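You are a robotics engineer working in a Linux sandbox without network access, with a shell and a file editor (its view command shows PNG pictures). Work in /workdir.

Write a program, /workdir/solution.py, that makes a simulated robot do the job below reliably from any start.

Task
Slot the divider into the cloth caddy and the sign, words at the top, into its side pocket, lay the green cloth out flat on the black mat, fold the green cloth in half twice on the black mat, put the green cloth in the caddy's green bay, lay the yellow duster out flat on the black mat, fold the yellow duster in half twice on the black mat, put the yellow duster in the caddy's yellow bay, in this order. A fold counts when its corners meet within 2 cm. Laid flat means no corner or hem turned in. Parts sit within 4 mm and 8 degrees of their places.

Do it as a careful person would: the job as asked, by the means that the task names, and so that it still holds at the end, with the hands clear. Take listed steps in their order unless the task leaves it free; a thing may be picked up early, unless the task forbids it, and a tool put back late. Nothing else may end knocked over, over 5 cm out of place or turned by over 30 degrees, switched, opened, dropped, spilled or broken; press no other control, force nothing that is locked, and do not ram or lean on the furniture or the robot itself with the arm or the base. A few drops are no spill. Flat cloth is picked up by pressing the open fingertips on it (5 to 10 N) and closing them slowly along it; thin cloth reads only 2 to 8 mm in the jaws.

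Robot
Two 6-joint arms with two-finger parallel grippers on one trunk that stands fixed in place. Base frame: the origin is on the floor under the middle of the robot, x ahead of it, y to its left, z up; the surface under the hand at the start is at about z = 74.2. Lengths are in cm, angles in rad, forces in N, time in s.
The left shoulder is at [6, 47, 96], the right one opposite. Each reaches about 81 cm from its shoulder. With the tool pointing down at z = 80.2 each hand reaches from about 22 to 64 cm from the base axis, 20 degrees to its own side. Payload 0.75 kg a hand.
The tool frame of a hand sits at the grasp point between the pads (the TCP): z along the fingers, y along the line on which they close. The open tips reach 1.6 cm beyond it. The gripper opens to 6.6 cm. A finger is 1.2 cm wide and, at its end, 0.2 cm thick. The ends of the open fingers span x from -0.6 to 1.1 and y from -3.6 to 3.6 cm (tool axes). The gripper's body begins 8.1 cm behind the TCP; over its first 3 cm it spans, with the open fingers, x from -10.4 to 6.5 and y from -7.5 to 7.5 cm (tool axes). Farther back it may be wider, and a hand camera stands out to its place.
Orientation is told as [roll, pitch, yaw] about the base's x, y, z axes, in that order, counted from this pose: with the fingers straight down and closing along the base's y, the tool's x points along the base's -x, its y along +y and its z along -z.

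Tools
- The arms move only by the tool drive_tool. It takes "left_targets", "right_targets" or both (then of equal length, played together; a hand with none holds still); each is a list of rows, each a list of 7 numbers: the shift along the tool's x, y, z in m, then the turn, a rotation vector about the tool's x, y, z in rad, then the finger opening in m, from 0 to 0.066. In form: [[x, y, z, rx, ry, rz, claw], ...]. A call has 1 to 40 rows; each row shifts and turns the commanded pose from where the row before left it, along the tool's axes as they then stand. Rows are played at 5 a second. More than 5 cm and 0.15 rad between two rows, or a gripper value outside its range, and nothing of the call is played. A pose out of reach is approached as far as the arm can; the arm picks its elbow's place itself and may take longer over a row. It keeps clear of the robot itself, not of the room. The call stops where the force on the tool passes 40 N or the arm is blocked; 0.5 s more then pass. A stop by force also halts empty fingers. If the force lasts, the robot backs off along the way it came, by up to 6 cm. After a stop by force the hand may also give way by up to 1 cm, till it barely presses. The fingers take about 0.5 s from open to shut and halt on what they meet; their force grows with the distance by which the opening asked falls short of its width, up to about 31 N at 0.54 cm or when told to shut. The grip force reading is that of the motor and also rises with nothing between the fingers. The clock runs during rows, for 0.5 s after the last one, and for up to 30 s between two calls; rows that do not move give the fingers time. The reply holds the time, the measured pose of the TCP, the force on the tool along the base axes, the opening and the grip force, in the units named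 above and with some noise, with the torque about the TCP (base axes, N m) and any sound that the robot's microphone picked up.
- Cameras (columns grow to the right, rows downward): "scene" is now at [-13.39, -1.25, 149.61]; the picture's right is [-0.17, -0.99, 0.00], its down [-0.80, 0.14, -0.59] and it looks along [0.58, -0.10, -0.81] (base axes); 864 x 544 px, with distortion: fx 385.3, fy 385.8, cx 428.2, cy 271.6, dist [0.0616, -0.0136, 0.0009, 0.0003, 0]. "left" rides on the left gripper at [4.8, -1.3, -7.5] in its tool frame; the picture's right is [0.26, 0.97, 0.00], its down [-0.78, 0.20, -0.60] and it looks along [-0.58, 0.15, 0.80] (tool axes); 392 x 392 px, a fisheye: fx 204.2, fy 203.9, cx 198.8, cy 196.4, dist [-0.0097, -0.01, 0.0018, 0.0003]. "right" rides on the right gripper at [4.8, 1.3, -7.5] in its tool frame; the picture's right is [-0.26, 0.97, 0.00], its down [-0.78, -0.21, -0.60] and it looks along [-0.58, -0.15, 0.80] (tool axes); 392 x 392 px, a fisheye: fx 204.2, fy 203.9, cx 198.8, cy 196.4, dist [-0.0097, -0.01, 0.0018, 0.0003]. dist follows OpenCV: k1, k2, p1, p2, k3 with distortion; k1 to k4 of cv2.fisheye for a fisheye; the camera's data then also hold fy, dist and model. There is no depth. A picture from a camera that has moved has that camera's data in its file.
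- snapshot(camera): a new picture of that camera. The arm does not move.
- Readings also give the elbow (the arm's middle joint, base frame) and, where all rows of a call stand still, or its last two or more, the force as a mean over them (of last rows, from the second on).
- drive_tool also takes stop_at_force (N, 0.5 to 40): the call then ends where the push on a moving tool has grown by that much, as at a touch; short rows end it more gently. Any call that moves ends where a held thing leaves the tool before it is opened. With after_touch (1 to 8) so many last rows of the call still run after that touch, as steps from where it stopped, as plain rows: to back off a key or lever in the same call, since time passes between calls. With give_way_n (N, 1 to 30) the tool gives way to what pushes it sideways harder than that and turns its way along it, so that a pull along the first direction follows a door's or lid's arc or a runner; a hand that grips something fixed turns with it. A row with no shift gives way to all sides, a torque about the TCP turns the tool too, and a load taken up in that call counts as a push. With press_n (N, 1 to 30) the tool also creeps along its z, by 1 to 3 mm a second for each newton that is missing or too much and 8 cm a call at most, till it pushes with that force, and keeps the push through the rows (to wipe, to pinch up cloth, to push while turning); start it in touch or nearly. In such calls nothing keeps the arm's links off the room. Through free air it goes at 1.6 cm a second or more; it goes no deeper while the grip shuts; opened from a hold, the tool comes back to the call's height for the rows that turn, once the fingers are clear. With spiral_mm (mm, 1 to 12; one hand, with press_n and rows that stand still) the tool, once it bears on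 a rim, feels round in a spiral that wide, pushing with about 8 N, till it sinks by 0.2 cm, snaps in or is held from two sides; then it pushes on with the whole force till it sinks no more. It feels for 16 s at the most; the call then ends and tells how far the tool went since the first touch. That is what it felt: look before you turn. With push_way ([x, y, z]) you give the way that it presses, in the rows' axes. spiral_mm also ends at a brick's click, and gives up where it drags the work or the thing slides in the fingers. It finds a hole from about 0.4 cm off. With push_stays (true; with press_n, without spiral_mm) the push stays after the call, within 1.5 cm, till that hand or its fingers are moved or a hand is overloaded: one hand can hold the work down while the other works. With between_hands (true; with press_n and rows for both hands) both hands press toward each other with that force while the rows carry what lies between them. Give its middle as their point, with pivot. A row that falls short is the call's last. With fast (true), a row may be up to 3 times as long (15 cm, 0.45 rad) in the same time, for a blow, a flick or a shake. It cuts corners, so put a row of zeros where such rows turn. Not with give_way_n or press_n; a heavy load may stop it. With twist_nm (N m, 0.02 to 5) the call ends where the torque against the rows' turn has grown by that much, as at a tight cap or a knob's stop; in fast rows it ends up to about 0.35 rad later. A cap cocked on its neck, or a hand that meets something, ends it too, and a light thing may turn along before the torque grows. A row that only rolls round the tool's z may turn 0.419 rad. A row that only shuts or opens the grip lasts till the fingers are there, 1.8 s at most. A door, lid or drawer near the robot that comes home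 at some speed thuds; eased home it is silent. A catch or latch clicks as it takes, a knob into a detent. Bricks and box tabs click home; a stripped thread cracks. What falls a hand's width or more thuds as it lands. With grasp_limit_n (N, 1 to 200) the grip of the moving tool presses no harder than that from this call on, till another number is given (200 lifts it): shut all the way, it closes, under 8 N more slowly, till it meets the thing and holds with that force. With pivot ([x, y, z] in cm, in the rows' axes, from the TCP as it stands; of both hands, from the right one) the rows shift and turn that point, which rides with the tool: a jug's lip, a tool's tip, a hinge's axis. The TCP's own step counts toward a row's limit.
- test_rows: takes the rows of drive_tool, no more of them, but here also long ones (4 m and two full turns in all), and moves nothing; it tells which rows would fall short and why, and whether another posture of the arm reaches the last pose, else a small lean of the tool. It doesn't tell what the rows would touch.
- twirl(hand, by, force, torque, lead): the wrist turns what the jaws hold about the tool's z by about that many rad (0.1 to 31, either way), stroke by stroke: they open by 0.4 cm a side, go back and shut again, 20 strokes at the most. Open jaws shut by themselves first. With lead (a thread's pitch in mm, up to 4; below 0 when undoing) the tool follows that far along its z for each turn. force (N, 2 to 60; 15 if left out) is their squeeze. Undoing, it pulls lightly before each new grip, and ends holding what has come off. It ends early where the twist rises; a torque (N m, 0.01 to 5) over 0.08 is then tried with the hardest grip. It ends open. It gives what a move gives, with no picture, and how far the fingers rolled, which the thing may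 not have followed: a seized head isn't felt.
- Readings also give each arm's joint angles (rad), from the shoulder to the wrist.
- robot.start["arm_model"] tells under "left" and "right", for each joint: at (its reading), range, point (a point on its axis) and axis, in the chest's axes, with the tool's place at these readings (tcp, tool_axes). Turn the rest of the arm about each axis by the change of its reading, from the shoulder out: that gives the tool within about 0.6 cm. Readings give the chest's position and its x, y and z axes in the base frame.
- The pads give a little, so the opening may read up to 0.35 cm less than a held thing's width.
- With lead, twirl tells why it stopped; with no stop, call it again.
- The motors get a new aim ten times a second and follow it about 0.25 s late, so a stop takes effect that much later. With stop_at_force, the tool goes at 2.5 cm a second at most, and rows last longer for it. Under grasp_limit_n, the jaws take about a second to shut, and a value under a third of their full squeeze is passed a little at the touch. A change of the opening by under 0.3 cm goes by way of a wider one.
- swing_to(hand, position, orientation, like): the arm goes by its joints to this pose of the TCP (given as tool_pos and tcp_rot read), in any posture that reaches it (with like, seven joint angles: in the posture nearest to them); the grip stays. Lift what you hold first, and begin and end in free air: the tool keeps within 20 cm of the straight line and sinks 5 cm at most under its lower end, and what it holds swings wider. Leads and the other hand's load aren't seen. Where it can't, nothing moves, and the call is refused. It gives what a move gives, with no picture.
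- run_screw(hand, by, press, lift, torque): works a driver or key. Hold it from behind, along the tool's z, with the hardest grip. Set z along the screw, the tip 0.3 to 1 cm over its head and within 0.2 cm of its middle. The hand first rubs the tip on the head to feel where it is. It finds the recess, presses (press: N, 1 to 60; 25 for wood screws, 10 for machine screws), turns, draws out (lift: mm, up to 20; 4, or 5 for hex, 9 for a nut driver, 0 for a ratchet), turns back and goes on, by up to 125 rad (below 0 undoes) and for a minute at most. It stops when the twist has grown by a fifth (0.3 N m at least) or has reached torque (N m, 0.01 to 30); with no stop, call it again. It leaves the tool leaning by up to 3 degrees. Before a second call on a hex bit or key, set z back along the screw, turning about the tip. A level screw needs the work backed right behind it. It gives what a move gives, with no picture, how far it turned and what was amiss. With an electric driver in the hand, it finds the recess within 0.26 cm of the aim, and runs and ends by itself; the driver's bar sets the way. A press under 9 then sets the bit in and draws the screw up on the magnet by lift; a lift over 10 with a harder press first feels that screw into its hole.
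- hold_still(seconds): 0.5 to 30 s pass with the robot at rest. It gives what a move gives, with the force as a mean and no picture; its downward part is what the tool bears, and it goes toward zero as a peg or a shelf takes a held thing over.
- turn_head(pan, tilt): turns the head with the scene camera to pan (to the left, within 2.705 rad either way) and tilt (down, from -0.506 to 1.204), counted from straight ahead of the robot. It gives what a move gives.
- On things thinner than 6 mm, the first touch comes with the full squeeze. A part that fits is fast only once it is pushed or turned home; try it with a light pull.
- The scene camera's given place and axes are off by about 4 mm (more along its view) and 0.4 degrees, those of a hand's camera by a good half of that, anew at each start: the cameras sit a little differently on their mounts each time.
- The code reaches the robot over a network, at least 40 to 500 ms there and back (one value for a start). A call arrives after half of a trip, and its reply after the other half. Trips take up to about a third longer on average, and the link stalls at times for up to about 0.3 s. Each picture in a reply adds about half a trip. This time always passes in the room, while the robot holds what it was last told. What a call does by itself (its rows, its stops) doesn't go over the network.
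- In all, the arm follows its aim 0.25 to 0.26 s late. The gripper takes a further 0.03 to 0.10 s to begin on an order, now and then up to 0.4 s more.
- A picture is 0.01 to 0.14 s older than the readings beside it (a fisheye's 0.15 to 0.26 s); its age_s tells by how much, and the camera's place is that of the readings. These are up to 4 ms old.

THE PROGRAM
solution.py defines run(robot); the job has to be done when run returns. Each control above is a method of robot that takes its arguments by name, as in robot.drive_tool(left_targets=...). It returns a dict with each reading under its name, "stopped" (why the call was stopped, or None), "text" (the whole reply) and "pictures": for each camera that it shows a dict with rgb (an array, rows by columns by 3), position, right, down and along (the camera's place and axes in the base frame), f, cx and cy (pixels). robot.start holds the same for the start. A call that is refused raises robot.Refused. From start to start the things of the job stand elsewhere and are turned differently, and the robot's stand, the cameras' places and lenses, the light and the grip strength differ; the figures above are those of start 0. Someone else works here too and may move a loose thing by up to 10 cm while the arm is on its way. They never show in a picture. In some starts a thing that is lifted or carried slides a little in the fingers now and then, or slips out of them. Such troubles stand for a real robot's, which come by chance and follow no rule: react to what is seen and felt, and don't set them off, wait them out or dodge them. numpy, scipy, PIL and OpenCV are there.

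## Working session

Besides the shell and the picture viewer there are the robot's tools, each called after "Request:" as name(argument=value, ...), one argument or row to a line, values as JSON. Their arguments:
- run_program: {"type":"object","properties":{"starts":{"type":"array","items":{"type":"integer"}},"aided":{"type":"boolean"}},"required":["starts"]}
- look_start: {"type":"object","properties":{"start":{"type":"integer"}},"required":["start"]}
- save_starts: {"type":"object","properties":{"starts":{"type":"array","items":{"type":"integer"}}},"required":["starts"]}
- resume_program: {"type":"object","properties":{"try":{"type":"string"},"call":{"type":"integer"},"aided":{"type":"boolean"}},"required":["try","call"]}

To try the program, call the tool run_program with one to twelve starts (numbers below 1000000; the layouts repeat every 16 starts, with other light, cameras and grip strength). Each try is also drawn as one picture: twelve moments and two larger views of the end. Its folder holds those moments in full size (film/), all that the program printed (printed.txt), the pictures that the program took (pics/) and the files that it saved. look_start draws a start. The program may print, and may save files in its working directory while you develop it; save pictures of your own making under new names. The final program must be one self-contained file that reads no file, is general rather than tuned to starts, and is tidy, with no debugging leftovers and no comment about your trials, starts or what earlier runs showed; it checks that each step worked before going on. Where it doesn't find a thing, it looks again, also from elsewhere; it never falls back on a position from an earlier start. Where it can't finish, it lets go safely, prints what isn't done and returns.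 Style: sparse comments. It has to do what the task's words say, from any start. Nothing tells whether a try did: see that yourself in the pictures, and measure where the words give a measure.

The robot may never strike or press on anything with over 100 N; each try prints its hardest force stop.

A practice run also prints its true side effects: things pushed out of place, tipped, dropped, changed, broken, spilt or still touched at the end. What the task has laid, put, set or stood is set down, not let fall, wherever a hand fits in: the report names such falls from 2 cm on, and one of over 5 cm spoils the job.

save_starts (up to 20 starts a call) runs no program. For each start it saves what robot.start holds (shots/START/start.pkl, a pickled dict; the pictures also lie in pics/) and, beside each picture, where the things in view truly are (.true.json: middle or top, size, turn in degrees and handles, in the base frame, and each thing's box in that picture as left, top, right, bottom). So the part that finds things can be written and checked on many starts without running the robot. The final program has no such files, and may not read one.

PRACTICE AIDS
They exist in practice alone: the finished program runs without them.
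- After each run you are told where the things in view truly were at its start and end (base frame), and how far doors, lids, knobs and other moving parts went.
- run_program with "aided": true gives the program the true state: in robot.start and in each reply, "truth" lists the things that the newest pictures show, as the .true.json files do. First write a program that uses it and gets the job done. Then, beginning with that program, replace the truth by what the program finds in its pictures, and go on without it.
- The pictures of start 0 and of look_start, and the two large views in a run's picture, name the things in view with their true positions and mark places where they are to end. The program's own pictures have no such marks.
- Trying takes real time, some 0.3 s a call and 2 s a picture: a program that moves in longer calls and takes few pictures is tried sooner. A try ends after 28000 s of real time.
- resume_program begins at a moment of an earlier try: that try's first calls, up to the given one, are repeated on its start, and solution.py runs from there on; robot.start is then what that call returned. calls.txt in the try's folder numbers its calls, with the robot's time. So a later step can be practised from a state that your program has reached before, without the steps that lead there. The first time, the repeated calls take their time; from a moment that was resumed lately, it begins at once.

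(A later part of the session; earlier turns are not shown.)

```bash
cd /workdir && cat src/e_plates.py
```

```text
class Plate:
    """A rigid slab; its frame is centred, with x along its width, y through it and z up."""

    def __init__(self, name, size, colour, seat, mouth, holds, bite):
        self.name, self.size, self.colour = name, np.array(size), colour
        self.seat, self.mouth, self.holds, self.bite = seat, mouth, holds, bite
        self.corners = np.array([[x, y, z] for x in (-1, 1) for y in (-1, 1) for z in (-1, 1)]) * self.size / 2
        self.pose = None

    def edges(self, pose, eye, step=0.4):
        return Edges.silhouette(np.zeros(3), self.size, pose.inverse() @ eye, self.colour, ANY ^ self.colour, step)

    def distance(self, points, pose=None):
        return box_distance(points, self.pose if pose is None else pose, self.size)

    def outline(self, view, pose):
        mask = np.zeros(view.classes.shape, np.uint8)
        pixels = view.project(pose @ self.edges(pose, view.pos, 0.6).points)
        cv2.fillConvexPoly(mask, cv2.convexHull(np.round(np.clip(pixels, -2000, 2000) * 8).astype(np.int32)), 1, shift=3)
        return mask > 0

    def refine(self, view, pose, freedom, spread, reaches):
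        """Fits the outline with the pose free to move by the twists in freedom."""
        def placed(x):
            return pose.twisted(x @ freedom)

        x, fitted, _ = fit_edges(view, lambda x: self.edges(placed(x), view.pos),
                                 lambda x: lambda p: view.project(placed(x) @ p), np.zeros(len(spread)), spread, reaches)
        return placed(x), fitted

    def match(self, view, pose, mask, known):
        drawn = self.outline(view, pose) & known
        return (drawn & mask).sum() / max((drawn | mask).sum(), 1)


def holding_at(pose, held):
    """Tool pose that puts a held thing at pose."""
    return (pose @ held.inverse()).opened(0.0)


ON_TABLE = np.eye(6)[[0, 1, 5]]
STANDING, ON_SIDE, LYING = np.eye(3), turn([0, np.pi / 2, 0]), turn([np.pi / 2, 0, 0])


class Fitter:
    """Puts the divider and the sign in their places."""

    def __init__(self, world):
        self.world, self.rig = world, world.rig
        self.divider = Plate("divider", (17.8, 1.2, 5.0), RED, level((0, 0), 2.7, np.pi / 2), 3.8, (-3.2, -4.2, -5.2), 0.7)
        self.sign = Plate("sign", (5.0, 1.2, 7.0), WHITE, level((0, -10.32), 3.7, 0.0), 2.8, (0.0, -0.8), 0.2)
        self.plates = (self.divider, self.sign)

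    def find(self, plate, view):
        """The plate at rest on the table, or None."""
        world = self.world
        mask = view.classes == plate.colour
        if plate.colour == WHITE:
            tray = world.caddy @ Pose([0, -1, 1.8])
            mask &= ~Plate("caddy", np.add(TRAY_SIZE, (1.5, 3.5, 0.5)), WHITE, None, 0, (), 0).outline(view, tray)
            mask = morph(morph(mask, cv2.MORPH_OPEN, 1), cv2.MORPH_CLOSE, 2)
        hiding = RED | GREEN | YELLOW if plate.colour == WHITE else WHITE | GREEN | YELLOW
        best = 0.55, None
        for blob in blobs(mask, 40):
            middle = view.on_plane(np.argwhere(blob)[:, ::-1].mean(0), SURFACE + 2.5)
            if world.plan.value(world.table, middle) < 0.5 or blob.sum() > 150 * (view.focal[0] / norm(middle - view.pos)) ** 2:
                continue
            if plate.colour == RED:
                blob = mask & (ndi.distance_transform_edt(~blob) < 7 * view.focal[0] / norm(middle - view.pos))
            known = blob | ((view.classes > 0) & ((view.classes & hiding) == 0))
            pixels = np.argwhere(blob)[:, ::-1]
            for rest in (STANDING, LYING, ON_SIDE)[:3 if plate is self.sign else 2]:
                z = SURFACE + np.abs(rest[2] @ plate.size) / 2
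                spots = view.on_plane(pixels[::max(1, len(pixels) // 300)], z)
                centre = cv2.minAreaRect(spots[:, :2].astype(np.float32))[0]
                guesses = [Pose(at(centre, z), turn(UP * yaw) @ rest) for yaw in np.arange(0, np.pi, np.pi / 18)]
                if plate.pose is not None and abs(abs(plate.pose.axes[2] @ rest[2]) - 1) < 0.01:
                    guesses.append(plate.pose)
                guesses.sort(key=lambda g: -plate.match(view, g, blob, known))
                for guess in guesses[:3]:
                    pose, _ = plate.refine(view, guess, ON_TABLE, [3, 3, 0.3], (12, 6, 3, 2))
                    score = plate.match(view, pose, blob, known) + 0.03 * (rest is STANDING)
                    if score > best[0]:
                        best = score, pose
        return best[1]

    def look(self):
        view = self.world.overview()
        self.world.track_caddy(view)
        for plate in self.plates:
            plate.pose = self.seated(plate, view) or self.find(plate, view)
        self.cloths = self.world.plan.classes(view, SURFACE + 1) & (GREEN | YELLOW) > 0
        self.cloths &= ~self.world.plan.fill(rectangle(self.world.caddy, TRAY_SIZE, 2))

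    def seated(self, plate, view):
        """The plate's pose if it stands at or just above its seat."""
        seat = self.world.caddy @ plate.seat
        for rise in (0.0, 1.5, 3.0):
            pose, _ = plate.refine(view, seat.raised(rise), np.eye(6), [0.15, 0.15, 2, 0.1, 0.1, 0.02], (5, 3, 2))
            drawn = view.classes[plate.outline(view, pose)]
            drawn = drawn[drawn > 0]
            if len(drawn) > 40 and pose.pos[2] > seat.pos[2] - 0.6 and (drawn == TABLE).mean() < 0.12 and (
                    drawn == plate.colour).mean() > (0.5 if plate is self.sign else 0.75):
                return pose
        return None

    def clearance(self, arm, pose, plate):
        points = pose @ arm.body(pose.grip)
        gaps = [other.distance(points) for other in self.plates if other is not plate and other.pose is not None]
        return min(gaps + [self.world.caddy_gap(points)])

    def grasps(self, arm, plate, pose):
        """Ways of taking a standing plate by its top edge, the best first."""
        found = []
        top = pose.pos[2] + np.abs(pose.axes[2] @ plate.size) / 2
        for yaw in angle_of(left_of(pose.axes[:, 1])) + np.array([0, np.pi]):
            outward = np.sign(left_of(heading(yaw)) @ heading(arm.bearing(pose.pos)))
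            for hold, lean, cant in product(plate.holds, np.arange(0, 0.65, 0.1), (0, 0.1, 0.2, 0.3, 0.4)):
                axes = hand_axes(yaw, lean, cant * outward)
                grasp = Pose(at(pose.pos[:2] + hold * heading(yaw), top - plate.bite), axes, 3.6)
                if arm.reaches(grasp, slack=0.4) and arm.reaches(grasp.raised(5), slack=0.1):
                    gap = min(self.clearance(arm, grasp.raised(z), plate) for z in (0, 2, 4))
                    if gap > 0.3 and (arm is self.rig.left or self.seat_for(plate, self.gripped(grasp, pose))):
                        cost = lean + 3 * cant + 0.15 * abs(hold) + 0.3 * abs(arm.roll(grasp)) + max(1.5 - gap, 0)
                        found.append((cost, grasp))
        return [grasp for _, grasp in sorted(found, key=lambda f: f[0])]

    @staticmethod
    def gripped(tool, pose):
        """The plate's pose in the hand once the pads have squared it up."""
        held = tool.inverse() @ pose
        square = turn(np.cross(held.axes[:, 1], [0, np.sign(held.axes[1, 1]), 0]))
        return Pose(square @ held.pos * [1, 0, 1], square @ held.axes)

    @staticmethod
    def faced(arm, held, pose, rise):
        """Pose, or pose with the other face to the front, if the hand can lower the plate there; else None."""
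        options = []
        for half in (0, np.pi):
            turned = pose @ level((0, 0), 0.0, half)
            tool = turned @ held.inverse()
            if arm.reaches(tool, tool.raised(rise), slack=0.5):
                options.append((abs(arm.roll(tool)), turned))
        return min(options, key=lambda o: o[0])[1] if options else None

    def seat_for(self, plate, held):
        return self.faced(self.rig.right, held, self.world.caddy @ plate.seat, plate.mouth + 3)

    def approach(self, arm, pose):
        here = arm.goal
        height = max(pose.pos[2], SURFACE + 14)
        path = [pose]
        if norm((here.pos - pose.pos)[:2]) > 4:
            over = pose.raised(height - pose.pos[2])
            while not arm.reaches(over) and norm(over.pos - pose.pos) < 20:
                over = over.shifted(unit(at(arm.shoulder - pose.pos, 0.0)))
            path = [here.raised(max(height - here.pos[2], 0))] * int(here.pos[2] < height - 1) + [over, pose]
        self.rig.move({arm: path})

    def pick(self, arm, plate):
        """Takes the plate and lifts it a little; gives its pose in the hand, or None."""
        rig = self.rig
        for _ in range(3):
            grasps = self.grasps(arm, plate, plate.pose)
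            if not grasps:
                return None
            self.approach(arm, grasps[0].raised(5))
            rig.settle(arm)
            view = self.world.close_up(arm)
            expected, plate.pose = plate.pose, self.seated(plate, view) or self.find(plate, view)
            if plate.pose is None or abs(plate.pose.axes[2, 1]) > 0.5:
                return None
            if norm(plate.pose.pos - expected.pos) < 1.0 and abs(plate.pose.axes[:, 1] @ expected.axes[:, 1]) > 0.99:
                break
        grasps = self.grasps(arm, plate, plate.pose)
        if not grasps:
            return None
        grasp = grasps[0].twisted(view.tool.twist_to(arm.pose))
        rig.move({arm: [grasp.raised(4), grasp]}, 8)
        rig.settle(arm, within=0.15)
        rig.grip({arm: 1.9})
        rig.grip({arm: 0.0}, 4, rest=2)
        if not self.holding(arm):
            rig.grip({arm: 3.6})
            rig.move({arm: arm.goal.raised(5)})
            return None
        held = self.gripped(arm.pose, plate.pose)
        rig.move({arm: arm.goal.raised(1.5)}, 6)
        return self.in_hand(arm, plate, held)[0]

    def holding(self, arm):
        return 0.6 < arm.width < 1.6

    def in_hand(self, arm, plate, held):
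        """The plate's pose in the hand as the hand's camera shows it, and that picture."""
        if not self.holding(arm):
            return None, None
        view = self.world.close_up(arm, learn=False)
        if plate.colour == RED:
            view.classes = view.unmasked
        freedom = np.kron(np.eye(2), view.tool.axes.T)
        pose = view.tool @ held
        freedom[3:, :3] = np.cross(view.tool.axes.T, pose.pos - view.tool.pos)
        fits = [plate.refine(view, pose, freedom, [1.5, 0.3, 1.5, 0.03, 0.3, 0.03], reaches)
                for reaches in ((6, 3, 2, 2), (24, 16, 8, 4, 2, 2))]
        pose = fits[int(fits[1][1] > fits[0][1] + 3)][0]
        return view.tool.inverse() @ pose, view

    def carry(self, arm, plate, held, target):
        """Lifts the plate over what is in its way and brings it above target."""
        here = arm.goal
        bottom = lambda tool: (tool @ held @ plate.corners)[:, 2].min()
        height = SURFACE + (8.2 if plate is self.divider else 6.5)
        up = here.raised(max(height - bottom(here), 0))
        while not arm.reaches(up) and norm(up.pos - here.pos) < 14:
            up = up.shifted(0.5 * unit(at(arm.shoulder - here.pos, 0.0)))
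        return self.rig.move({arm: [up, target.raised(max(height - bottom(target), 0)), target]}, (10, 15, 8))

    def insert(self, plate, held):
        """Gives the plate's pose in the hand if it is still there."""
        rig, arm, world = self.rig, self.rig.right, self.world
        seat, depth = self.seat_for(plate, held), plate.mouth - TRAY_FLOOR
        if seat is None:
            return held
        in_caddy, aside = world.caddy.inverse() @ seat, Pose([0, -5 * (plate is self.sign), depth + 2.2])
        self.carry(arm, plate, held, holding_at(world.caddy @ aside @ in_caddy, held))
        for attempt in range(4):
            before = world.caddy
            world.track_caddy(world.overview())
            if world.caddy is not before:
                P('   caddy moved',before.twist_to(world.caddy))
                rig.move({arm: holding_at(world.caddy @ aside @ in_caddy, held)}, 8)
            seat, (held, view) = world.caddy @ in_caddy, self.in_hand(arm, plate, held)
            if held is None or not arm.reaches(*(holding_at(seat.raised(z), held) for z in (0, depth + 1.6))):
                return held
            target = holding_at(seat, held).twisted(view.tool.twist_to(arm.pose))
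            rig.move({arm: [target.raised(depth + 1.6), target.raised(depth + 0.7)]}, (6, 3))
            rig.settle(arm, within=0.08, angle=0.007, rounds=6, weights=(1, 1, 0.2))
            if not self.holding(arm):
                return None
            P('   miss',arm.pose.twist_to(target.raised(depth+.7))*[1,1,1,57,57,57],view.fitted)
            rig.move({arm: target.raised(depth - 1.2)}, 2.5, stop_at_force=7)
            P('   down',arm.pose.twist_to(target)*[1,1,1,57,57,57],depth,bool(rig.reply['stopped']),arm.force)
            if attempt > 1 and arm.pose.pos[2] - target.pos[2] > depth - 0.7:
                rig.press({arm: [arm.aim] * 4}, 5, spiral_mm=3)
            if attempt < 2 or 0.15 < arm.pose.pos[2] - target.pos[2] < depth - 0.7:
                rig.press({arm: [arm.aim] * 14}, 7)
                P('   press',arm.pose.twist_to(target)*[1,1,1,57,57,57],arm.force)
            held, view = self.in_hand(arm, plate, held)
            if held is None:
                return None
            P('   SEAT',(view.tool @ held).twist_to(seat)*[1,1,1,57,57,57],view.fitted)
            if self.misplaced(plate, view.tool @ held, seat) < 0.8:
                rig.grip({arm: 2.4}, 4)
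                rig.move({arm: arm.goal.raised(7)}, 10)
                return None
            rise = target.pos[2] + depth + 2.2 - arm.goal.pos[2]
            rig.move({arm: [arm.goal.raised(rise), holding_at(world.caddy @ aside @ in_caddy, held)]}, 6)
        return self.in_hand(arm, plate, held)[0]

    @staticmethod
    def misplaced(plate, pose, seat):
        """How far the worst corner of the plate stands above its place."""
        return (pose @ plate.corners)[:, 2].max() - (seat @ plate.corners)[:, 2].max()

    def stand_on_mat(self, arm, plate, held):
        """Stands the plate where the right hand can take it."""
        rig, world = self.rig, self.world
        free, places = world.plan.distance(self.cloths), []
        for x, y, yaw in product(np.arange(-13, 8, 2.5), np.arange(-9, 10, 3.0), np.radians([70, 90, 110])):
            place = self.faced(arm, held, world.mat @ level((x, y), plate.size[2] / 2, yaw), 6)
            if place is not None:
                line = place @ np.outer(np.linspace(-0.5, 0.5, 9), [plate.size[0], 0, 0])
                gaps = [p.distance(line) for p in self.plates if p is not plate and p.pose is not None]
                gap = min(gaps + [world.plan.value(free, line).min(),
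                                  2 * self.clearance(arm, holding_at(place, held).opened(3.6), plate)])
                if gap > 2:
                    places.append((norm(place.pos - rig.right.shoulder) + 2 * max(6 - gap, 0), place))
        places = [place for _, place in sorted(places, key=lambda p: p[0])]
        place = next((p for p in places if self.grasps(rig.right, plate, p)), places[0] if places else plate.pose)
        self.carry(arm, plate, held, holding_at(place.raised(2), held))
        held = self.in_hand(arm, plate, held)[0]
        if held is not None:
            self.set_down(arm, holding_at(place, held))

    def set_down(self, arm, tool):
        rig = self.rig
        rig.move({arm: tool.raised(1.2)}, 6)
        rig.settle(arm)
        rig.move({arm: tool.raised(-0.7)}, 2.5, stop_at_force=6)
        rig.grip({arm: 3.2}, 3)
        rig.move({arm: arm.goal.raised(5)}, 8)

    def place(self, plate):
        rig = self.rig
        for _ in range(6):
            self.look()
            P(plate.name, None if plate.pose is None else (plate.pose.pos, np.degrees(plate.pose.yaw), plate.pose.axes[2]))
            if plate.pose is None:
                continue
            seat = self.world.caddy @ plate.seat
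            if norm(plate.pose.pos - seat.pos) < 0.5 and self.misplaced(plate, plate.pose, seat) < 0.8:
                self.world.fitted.append(plate)
                return
            arm = rig.right if self.grasps(rig.right, plate, plate.pose) else rig.left
            held = self.pick(arm, plate)
            if held is not None and arm is rig.right:
                held = self.insert(plate, held)
            if held is not None:
                self.stand_on_mat(arm, plate, held)
            rig.park()
        raise Trouble(f"the {plate.name} is not in its place")
```

```bash
cd /workdir && cat src/d_world.py src/b_edges.py src/f_outline.py
```

```text
MAT_SIZE = (39.0, 37.0)
TRAY_SIZE = (37.64, 18.64, 4.0)
TRAY_FLOOR = 0.2
BAY_SIZE = 17.4
BAY_OFFSET = {GREEN: -9.6, YELLOW: 9.62}
LABEL_SIZE = (3.96, 10.97)
POCKET, POCKET_SIZE = np.array([0, -10.31, 1.4]), (5.76, 2.0, 2.8)
FINGER = ((1.9, -0.9, 0.9, 0.5), (-2.5, -1.3, 1.5, 2.6), (-3.5, -1.5, 2.3, 4.5), (-6, -2.2, 2.3, 5), (-9, -2.5, 2.0, 5))


class Trouble(Exception):
    pass


def blobs(mask, least):
    """Connected regions of at least so many pixels, largest first."""
    count, labels, stats, _ = cv2.connectedComponentsWithStats(mask.astype(np.uint8), connectivity=4)
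    order = 1 + np.argsort(-stats[1:, cv2.CC_STAT_AREA])
    return [labels == k for k in order[:12] if stats[k, cv2.CC_STAT_AREA] >= least]


def disc(radius):
    return cv2.getStructuringElement(cv2.MORPH_ELLIPSE, (2 * int(radius) + 1,) * 2)


def morph(mask, operation, radius):
    return cv2.morphologyEx(mask.astype(np.uint8), operation, disc(radius)) > 0


def finger_mask(view, tool, width):
    mask = np.zeros(view.rgb.shape[:2], np.uint8)
    for side in (-1, 1):
        rings = np.array([[[x, side * (width / 2 + y), z] for x, y in ((x0, -0.15), (x1, -0.15), (x1, y1), (x0, y1))]
                          for z, x0, x1, y1 in FINGER])
        for a, b in zip(rings, rings[1:]):
            for t in np.arange(4) / 4:
                corners = np.vstack([a + (b - a) * t, a + (b - a) * (t + 0.25)])
                cv2.fillConvexPoly(mask, cv2.convexHull(view.project(tool @ corners).astype(np.int32)), 1)
    rows, columns = np.indices(mask.shape)
    return (mask > 0) | (np.hypot(columns - view.centre[0], rows - view.centre[1]) > view.focal[0]) | (
        rows > view.centre[1] + 0.75 * view.focal[1])


class Plan:
    """A top-down grid over the table."""

    def __init__(self, low, high, step):
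        self.low, self.step = np.array(low, float), step
        self.xy = np.stack(np.meshgrid(*(np.arange(a, b, step) for a, b in zip(low, high)), indexing="ij"), -1)

    def classes(self, view, z):
        pixels = view.project(at(self.xy, z)).astype(np.float32)
        return cv2.remap(view.classes, pixels, None, cv2.INTER_NEAREST, borderMode=cv2.BORDER_CONSTANT)

    def cell(self, xy):
        return (np.asarray(xy)[..., :2] - self.low) / self.step

    def value(self, grid, xy, outside=0.0):
        return sample(grid.astype(np.float32), self.cell(xy)[..., ::-1], outside)

    def fill(self, polygon):
        mask = np.zeros(self.xy.shape[:2], np.uint8)
        cv2.fillPoly(mask, [np.round(self.cell(polygon)[:, ::-1] * 8).astype(np.int32)], 1, shift=3)
        return mask > 0

    def distance(self, mask):
        return cv2.distanceTransform((~mask).astype(np.uint8), cv2.DIST_L2, 5) * self.step


def rectangle(pose, size, margin=0.0):
    return (pose @ at(np.array([[-1, -1], [1, -1], [1, 1], [-1, 1]]) * (np.array(size[:2]) / 2 + margin), 0.0))[:, :2]


def box_distance(points, pose, size):
    beyond = np.abs(pose.inverse() @ points) - np.asarray(size) / 2
    return float((np.linalg.norm(np.maximum(beyond, 0), axis=-1) + np.minimum(beyond.max(-1), 0)).min())


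def planar(pose, x):
    return pose.twisted(np.r_[x[0], x[1], 0, 0, 0, x[2]])


def mat_edges():
    return Edges.rectangle(np.zeros(3), MAT_SIZE, DARK, TABLE, 0.7)


def caddy_edges(eye):
    labels = [Edges.rectangle([x, 0, 0.26], LABEL_SIZE, colour, WHITE, 0.5) for colour, x in BAY_OFFSET.items()]
    return Edges(Edges.silhouette(np.array([0, 0, 1.82]), TRAY_SIZE, eye, WHITE, TABLE | DARK, 0.6, foot=0.05),
                 Edges.silhouette(POCKET, POCKET_SIZE, eye, WHITE, TABLE, 0.4, foot=0.05), *labels)


class World:
    """Cameras and the things that stay: table, mat and caddy."""

    def __init__(self, rig):
        self.rig, self.robot = rig, rig.robot
        self.plan = Plan((12, -85), (92, 85), 0.25)
        self.balance = {}
        self.head_error = np.zeros(6)
        self.mat = self.caddy = self.table = self.edge = self.gaze = None
        self.fitted = []

    def view(self, camera):
        view = View(self.robot.snapshot(camera=camera)["pictures"][camera])
        colour = table_colour(view.rgb)
        self.balance[camera] = self.balance.get(camera, TABLE_COLOUR) if colour is None else colour
        view.balance = self.balance[camera]
        view.classes = classify(view.rgb, view.balance)
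        return view

    def overview(self):
        view = self.view("scene")
        view.pos, view.axes = view.pos + self.head_error[:3], turn(self.head_error[3:]) @ view.axes
        return view

    def landmarks(self, eye):
        parts = [(mat_edges(), self.mat), (caddy_edges(self.caddy.inverse() @ eye), self.caddy)]
        parts += [(plate.edges(self.caddy @ plate.seat, eye, 0.6), self.caddy @ plate.seat) for plate in self.fitted[:1]]
        return Edges(*(edges.moved(pose.pos, pose.axes) for edges, pose in parts))

    def caddy_gap(self, points):
        """Clearance of points from the caddy's walls and its pocket."""
        x, y, z = TRAY_SIZE
        walls = [((0, k * (y / 2 - 0.3)), (x, 0.6, z)) for k in (-1, 1)] + [((k * (x / 2 - 0.3), 0), (0.6, y, z)) for k in (-1, 1)]
        gaps = [box_distance(points, self.caddy @ level(xy, 1.8, 0.0), size) for xy, size in walls]
        return min(gaps + [box_distance(points, self.caddy @ Pose(POCKET), POCKET_SIZE)])

    def bay(self, colour):
        return self.caddy @ Pose([BAY_OFFSET[colour], 0, TRAY_FLOOR])

    def on_mat(self, outline, margin=0.0):
        return (np.abs(self.mat.inverse() @ at(outline.points, SURFACE))[:, :2] < np.array(MAT_SIZE) / 2 + margin).all()

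    def glance(self, pan, tilt):
        self.rig.note(self.robot.turn_head(pan=self.gaze[0] + pan, tilt=min(self.gaze[1] + tilt, 1.2)))

    def survey(self):
        for self.gaze in ((0.0, 0.9), (0.0, 1.05), (0.3, 0.85), (-0.3, 0.85)):
            self.glance(0.0, 0.0)
            if self.find_fixtures(self.view("scene")):
                return
        raise Trouble("the mat and the caddy were not found")

    def find_fixtures(self, view):
        plan = self.plan
        classes = plan.classes(view, SURFACE)
        blue = blobs(morph(classes == TABLE, cv2.MORPH_OPEN, 2), 1500)
        if not blue:
            return False
        top = cv2.boxPoints(cv2.minAreaRect(plan.xy[np.any(blue, 0)].astype(np.float32)))
        self.table = plan.fill(top)
        self.edge = plan.xy[self.table & (np.abs(plan.xy[..., 1]) < 15), 0].min()
        dark = blobs(morph(morph(self.table & (classes == DARK), cv2.MORPH_CLOSE, 2), cv2.MORPH_OPEN, 4), 9000)
        caddy = self.spot_caddy(view)
        if not dark or caddy is None:
            return False
        centre, _, degrees = cv2.minAreaRect(plan.xy[dark[0]].astype(np.float32))
        mat = level(centre, SURFACE, caddy.yaw + wrap(np.radians(degrees) - caddy.yaw, np.pi / 2))
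        x, fitted, _ = fit_edges(view, lambda x: mat_edges(), lambda x: lambda p: view.project(planar(mat, x) @ p),
                                 np.zeros(3), [1, 1, 0.05], (8, 4, 2))
        mat, own = planar(mat, x), (mat_edges(), caddy_edges(caddy.inverse() @ view.pos))

        def projector(x):
            # the caddy's points are told from the mat's by their height
            return lambda p: view.project(np.where(p[:, 2:] < -50, planar(mat, x[6:9]) @ (p + 100 * UP), planar(caddy, x[9:]) @ p),
                                          view.pos + x[:3], turn(x[3:6]) @ view.axes)

        both = Edges(own[0].moved(-100 * UP, np.eye(3)), own[1])
        x, fitted, _ = fit_edges(view, lambda x: both, projector, np.zeros(12),
                                 np.r_[[0.8] * 3, [0.012] * 3, [3, 3, 0.1] * 2], (4, 3, 2, 2))
        self.head_error, self.mat, self.caddy = x[:6], planar(mat, x[6:9]), planar(caddy, x[9:])
        return fitted > 0.5 * len(both.points)

    def spot_caddy(self, view):
        plan = self.plan
        white = blobs(morph(self.table & (plan.classes(view, SURFACE + 2) == WHITE), cv2.MORPH_OPEN, 1), 3000)
        classes = plan.classes(view, SURFACE + TRAY_FLOOR)
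        for region in white:
            inside = plan.fill(cv2.convexHull(plan.xy[region].astype(np.float32))[:, 0])
            labels = [blobs(inside & (classes == colour), 200) for colour in (GREEN, YELLOW)]
            if all(labels):
                green, yellow = (plan.xy[found[0]].mean(0) for found in labels)
                return level((green + yellow) / 2, SURFACE, angle_of(yellow - green))
        return None

    def track_caddy(self, view):
        """Follows the caddy in an overview, in case it was moved."""
        edges = caddy_edges(self.caddy.inverse() @ view.pos)
        best = None
        for guess in (self.caddy, self.spot_caddy(view)):
            if guess is not None:
                x, fitted, _ = fit_edges(view, lambda x: edges, lambda x: lambda p: view.project(planar(guess, x) @ p),
                                         np.zeros(3), [2, 2, 0.1], (8, 4, 2, 2))
                if best is None or fitted > best[0] + 10:
                    best = fitted, planar(guess, x)
        change = self.caddy.twist_to(best[1])
        if best[0] > 70 and (norm(change[:3]) > 0.25 or abs(change[5]) > 0.012):
            self.caddy = best[1]

    def close_up(self, arm, rough=False, learn=True):
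        """A picture from a hand, placed by the mat and the caddy where they show."""
        view = self.view(arm.name)
        view.unmasked = view.classes.copy()
        view.classes[finger_mask(view, arm.read, arm.width)] = 0
        mount = arm.read.inverse() @ Pose(view.pos, view.axes)
        basis = arm.error_basis(arm.read)
        expected = basis @ arm.offsets

        def camera(x):
            return arm.read.twisted(x) @ mount

        def projector(x):
            lens = camera(x)
            return lambda p: view.project(p, lens.pos, lens.axes)

        edges = self.landmarks(camera(expected).pos)
        spread, reaches = ([1.5] * 3 + [0.12] * 3, (32, 20, 12, 6, 3, 2, 2)) if rough else ([1.0] * 3 + [0.04] * 3, (9, 5, 3, 2, 2))
        x, view.fitted, covariance = fit_edges(view, lambda x: edges, projector, expected, spread, reaches)
        view.surprise = x - expected
        plausible = rough or (norm(view.surprise[:3]) < 1.0 and norm(view.surprise[3:]) < 0.05)
        if view.fitted < (90 if rough else 40) or not plausible:
            x, view.fitted = expected, 0
        elif learn and view.fitted >= 90:
            arm.learn(x, covariance / 12)
        lens = camera(x)
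        view.pos, view.axes = lens.pos, lens.axes
        view.tool = arm.pose.twisted(x - basis @ arm.offsets)
        return view

    def calibrate(self):
        rig, mat = self.rig, self.mat.pos
        for arm in rig.arms:
            inward = -arm.side * np.pi / 2
            stations = [(mat[0] - 12, 12, 21, 0.6, 0.15), (mat[0] - 12, 13, 14, 1.0, 0.0), (mat[0] + 4, 19, 15, 0.9, 0.3),
                        (mat[0] - 9, 6, 15, 0.55, 0.4), (mat[0] - 10, 16, 16, 0.15, 0.0)]
            seen = 0
            for x, aside, height, facing, lean in stations:
                pose = Pose([x, mat[1] + arm.side * aside, SURFACE + height], hand_axes(facing * inward, lean), OPEN)
                while not arm.reaches(pose, slack=0.5):
                    pose = pose.shifted(unit(at(arm.shoulder - pose.pos, 0.0)))
                rig.move({arm: pose}, rest=1)
                seen += self.close_up(arm, rough=seen < 3).fitted > 0
            rig.park(arm)
            if seen < 2:
                raise Trouble(f"the {arm.name} hand's camera did not find the mat")


TABLE, DARK, WHITE, GREEN, YELLOW, RED = (1 << k for k in range(6))
ANY = 255
TABLE_COLOUR = np.array([117.0, 143.0, 175.0])


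def table_colour(rgb):
    r, g, b = np.moveaxis(cv2.blur(rgb, (5, 5))[::3, ::3].astype(float) + 1, -1, 0)
    blue, share = np.log(b / r), (g - r) / np.maximum(b - r, 1)
    likely = (blue > 0.2) & (blue < 0.8) & (share > 0.25) & (share < 0.75) & (g > 75) & (b < 252)
    if likely.sum() < 400:
        return None
    likely &= blue > np.percentile(blue[likely], 85) - 0.12
    return np.array([np.median(c[likely]) for c in (r, g, b)])


def classify(rgb, table):
    """Bit mask of colour classes, after balancing the picture on the table's blue."""
    smooth = cv2.GaussianBlur(rgb.astype(np.float32), (0, 0), 0.6) * (TABLE_COLOUR / table).astype(np.float32)
    r, g, b = np.moveaxis(np.log(smooth + 6), -1, 0)
    light = smooth.mean(-1)
    green = (g - r > 0.2) & (g - b > 0.13)
    yellow = (r - b > 0.42) & (g - b > 0.33) & (r - g > -0.06) & (r - g < 0.42) & (light > 30)
    red = (np.minimum(r - g, r - b) > np.where(light > 105, 0.24, 0.5)) & (light > 25) & ~yellow
    blue = (b - r > 0.22) & (b > g) & (light > 70)
    plain = ~(green | yellow | red | blue)
    out = np.zeros(light.shape, np.uint8)
    for bit, where in ((TABLE, blue), (GREEN, green), (YELLOW, yellow), (RED, red),
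                       (DARK, plain & (light <= 100)), (WHITE, plain & (light > 100))):
        out[where] = bit
    return out


class Edges:
    """Points along model edges, with the colour classes expected on their two sides."""

    FIELDS = ("points", "along", "outward", "inner", "outer", "weight")

    def __init__(self, *parts):
        for field in self.FIELDS:
            setattr(self, field, np.concatenate([getattr(p, field) for p in parts]) if parts else None)

    @staticmethod
    def line(a, b, outward, inner, outer, step=1.0, weight=1.0):
        a, b = np.asarray(a, float), np.asarray(b, float)
        n = max(2, int(norm(b - a) / step))
        e = Edges()
        e.points = a + np.linspace(0, 1, n + 2)[1:-1, None] * (b - a)
        e.along, e.outward = np.tile(unit(b - a), (n, 1)), np.tile(unit(outward), (n, 1))
        e.inner, e.outer, e.weight = np.full(n, inner, np.uint8), np.full(n, outer, np.uint8), np.full(n, weight)
        return e

    @staticmethod
    def rectangle(centre, size, inner, outer, step=1.0, weight=1.0):
        half = np.array([size[0], size[1], 0]) / 2
        parts = []
        for axis in (0, 1):
            side, out = np.eye(3)[1 - axis] * half, np.eye(3)[axis]
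            for sign in (-1, 1):
                middle = np.asarray(centre) + sign * out * half
                parts.append(Edges.line(middle - side, middle + side, sign * out, inner, outer, step, weight))
        return Edges(*parts)

    @staticmethod
    def silhouette(centre, size, eye, inner, outer, step=1.0, weight=1.0, foot=1.0):
        """Outline of a box as seen from eye; foot weighs its bottom edges."""
        half, parts, e = np.asarray(size) / 2, [], np.eye(3)
        eye = np.asarray(eye) - centre
        for i, j, k in ((0, 1, 2), (0, 2, 1), (1, 2, 0)):
            for si in (-1, 1):
                for sj in (-1, 1):
                    if (si * eye[i] > half[i]) != (sj * eye[j] > half[j]):
                        middle = centre + si * half[i] * e[i] + sj * half[j] * e[j]
                        parts.append(Edges.line(middle - half[k] * e[k], middle + half[k] * e[k], middle - centre, inner,
                                                outer, step, weight * (foot if j == 2 and sj < 0 else 1.0)))
        return Edges(*parts)

    def moved(self, pos, axes):
        e = Edges(self)
        e.points, e.along, e.outward = self.points @ axes.T + pos, self.along @ axes.T, self.outward @ axes.T
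        return e


def find_edges(view, edges, project, reach):
    """Searches across each model edge; gives the pixels found, the edge normals and which were found."""
    pixels = project(edges.points)
    along = unit(project(edges.points + 0.05 * edges.along) - pixels)
    normal = np.stack([-along[:, 1], along[:, 0]], 1)
    normal *= np.where(((project(edges.points + 0.05 * edges.outward) - pixels) * normal).sum(1) < 0, -1, 1)[:, None]
    offsets = np.arange(-reach - 3, reach + 4)
    grid = (pixels[:, None] + offsets[:, None] * normal[:, None]).astype(np.float32)
    classes = cv2.remap(view.classes, grid, None, cv2.INTER_NEAREST, borderMode=cv2.BORDER_CONSTANT)
    inner, outer = (classes & edges.inner[:, None]) > 0, (classes & edges.outer[:, None]) > 0
    n = 2 * reach + 1
    score = sum(inner[:, k:k + n].astype(float) for k in (0, 1, 2)) + sum(outer[:, k:k + n] for k in (4, 5, 6))
    score = np.where(inner[:, 1:1 + n] & outer[:, 5:5 + n], score, 0) - np.abs(offsets[3:-3]) / (reach + 1.0)
    rough = pixels + offsets[3:-3][score.argmax(1)][:, None] * normal
    fine = np.arange(-2.5, 2.6, 0.5)
    colour = view.rgb.astype(np.float32)
    for _ in range(2):
        grid = rough[:, None] + fine[:, None] * normal[:, None]
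        profile = sum(sample(colour, grid + k * along[:, None]) for k in (-1, 0, 1)) / 3
        a, b = profile[:, :2].mean(1), profile[:, -2:].mean(1)
        contrast = np.maximum(((a - b) ** 2).sum(1), 1e-6)
        share = np.clip(((profile - b[:, None]) * (a - b)[:, None]).sum(2) / contrast[:, None], 0, 1)
        rough = rough + ((share - 0.5).sum(1) * 0.5)[:, None] * normal
    return rough, normal, (score.max(1) >= 4) & (contrast > 25 ** 2)


def fit_edges(view, model, projector, x, spread, reaches):
    """Fits parameters x so that model(x), drawn by projector(x), lies on the picture's edges."""
    x, prior, spread = np.array(x, float), np.array(x, float), np.asarray(spread, float)
    for reach in reaches:
        edges = model(x)
        pixels, normal, found = find_edges(view, edges, projector(x), reach)
        points, pixels, normal, weight = edges.points[found], pixels[found], normal[found], edges.weight[found]
        if len(points) < 6:
            return x, 0, np.diag(spread ** 2)

        def misfit(p):
            return ((projector(p)(points) - pixels) * normal).sum(1)

        for scale in np.maximum(reach * np.array([0.6, 0.35, 0.2, 0.15]), 0.5):
            r = misfit(x)
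            jac = np.stack([(misfit(x + 1e-4 * d) - r) / 1e-4 for d in np.eye(len(x))], 1)
            w = weight / (1 + (r / scale) ** 2) ** 2 / (2.0 + 2 * scale) ** 2
            information = jac.T @ (jac * w[:, None]) + np.diag(spread ** -2)
            x = x - np.linalg.solve(information, jac.T @ (w * r) + (x - prior) / spread ** 2)
    return x, int((np.abs(misfit(x)) < 1.2).sum()), np.linalg.inv(information)


class Corner:
    """A convex point of an outline, with the directions of the edges that leave it."""

    def __init__(self, outline, index):
        self.index = index
        lines, bend = [], 0.0
        for way in (1, -1):
            points = outline.stretch(index + 3 * way, index + 15 * way)
            middle = points.mean(0)
            _, spread, axes = np.linalg.svd(points - middle)
            lines.append((middle, axes[0] * np.sign(axes[0] @ (points[-1] - points[0]))))
            bend += spread[1] / np.sqrt(len(points))
        (a, self.ahead), (b, self.behind) = lines
        self.angle = float(np.arccos(np.clip(self.ahead @ self.behind, -1, 1)))
        self.xy = outline.points[index]
        meet = a + self.ahead * np.linalg.lstsq(np.c_[self.ahead, -self.behind], b - a, rcond=None)[0][0]
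        blunt = norm(meet - self.xy)
        if blunt < 0.8:
            self.xy = meet
        self.inward = unit(self.ahead + self.behind)
        self.quality = float(np.exp(-((self.angle - np.pi / 2) / 0.4) ** 2 - (blunt / 0.9) ** 2 - (bend / 0.25) ** 2))
        self.sharpness = float(np.clip((2.2 - outline.wedge(index)) / 0.8, 0, 1))


class Outline:
    """A cloth seen from above; its points run anticlockwise, a grid step apart."""

    def __init__(self, plan, mask, z):
        self.plan, self.mask, self.z = plan, mask, z
        self.area = mask.sum() * plan.step ** 2
        self.centre = plan.xy[mask].mean(0)
        self.field = plan.distance(~mask) - plan.distance(mask)
        rim = max(cv2.findContours(mask.astype(np.uint8), cv2.RETR_EXTERNAL, cv2.CHAIN_APPROX_NONE)[0], key=len)
        points = ndi.gaussian_filter1d(plan.low + rim[:, 0, ::-1] * plan.step, 1.0, axis=0, mode="wrap")
        if cv2.contourArea(points.astype(np.float32), True) < 0:
            points = points[::-1]
        points = np.vstack([points, points[:1]])
        way = np.r_[0, np.cumsum(np.linalg.norm(np.diff(points, axis=0), axis=1))]
        self.points = np.stack([np.interp(np.arange(0, way[-1], plan.step), way, p) for p in points.T], 1)
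        into, onward = self.points - np.roll(self.points, 8, 0), np.roll(self.points, -8, 0) - self.points
        turning = wrap(np.arctan2(onward[:, 1], onward[:, 0]) - np.arctan2(into[:, 1], into[:, 0]))
        peaks = (turning == ndi.maximum_filter1d(turning, 15, mode="wrap")) & (turning > 0.45)
        self.corners = [Corner(self, int(k)) for k in np.flatnonzero(peaks)]

    def stretch(self, first, last):
        way = 1 if last >= first else -1
        return self.points[np.arange(first, last + way, way) % len(self.points)]

    def wedge(self, index):
        a, tip, b = self.points[(index + np.array([-8, 0, 8])) % len(self.points)]
        return float(np.arccos(np.clip(unit(a - tip) @ unit(b - tip), -1, 1)))

    def corner_near(self, xy, within=3.0):
        near = [c for c in self.corners if norm(c.xy - xy) < within]
        return min(near, key=lambda c: norm(c.xy - xy) - 2 * c.sharpness, default=None)

    def between(self, a, b):
        return self.stretch(a.index, a.index + (b.index - a.index) % len(self.points))

    def inside(self, xy):
        """Distance from the rim, negative outside."""
        return self.plan.value(self.field, xy, -9.0)

    def between_rims(self, xy, way):
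        """How far along way from xy the cloth begins and ends, on a few lines side by side."""
        steps = np.arange(-30, 30, 0.1)
        lines = (self.inside(xy + aside * left_of(way) + np.outer(steps, way)).ravel() > 0 for aside in np.arange(-3, 3.1, 1.0))
        return np.array([steps[line][[0, -1]] for line in lines if line.any()])

    def rim(self, xy, inward):
        """Where a line coming inward past xy first meets the cloth."""
        line = xy + np.outer(np.arange(-3.5, 4, 0.1), inward)
        depth = self.inside(line)
        enters = np.flatnonzero((depth[:-1] <= 0) & (depth[1:] > 0))
        return line[enters[0]] + 0.05 * inward if len(enters) else None


def cloth_share(view, colour):
    """For each pixel, how much of it the cloth covers; NaN where the fingers hide the view."""
    rgb = view.rgb.astype(np.float32) * (TABLE_COLOUR / view.balance).astype(np.float32)
    rough = view.classes == colour
    core, rest = morph(rough, cv2.MORPH_ERODE, 1), ~morph(rough, cv2.MORPH_DILATE, 1) & (view.classes > 0)

    def nearby(where):
        weight = cv2.GaussianBlur(where.astype(np.float32), (0, 0), 1.5)[..., None]
        return cv2.GaussianBlur(rgb * where[..., None], (0, 0), 1.5) / np.maximum(weight, 1e-4), weight[..., 0] > 0.01

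    (cloth, has_cloth), (ground, has_ground) = nearby(core), nearby(rest)
    share = ((rgb - ground) * (cloth - ground)).sum(-1) / np.maximum(((cloth - ground) ** 2).sum(-1), 1)
    share = np.where(has_cloth & has_ground & ~core & ~rest, np.clip(share, 0, 1), rough)
    return np.where(view.classes > 0, share, np.nan).astype(np.float32)
```

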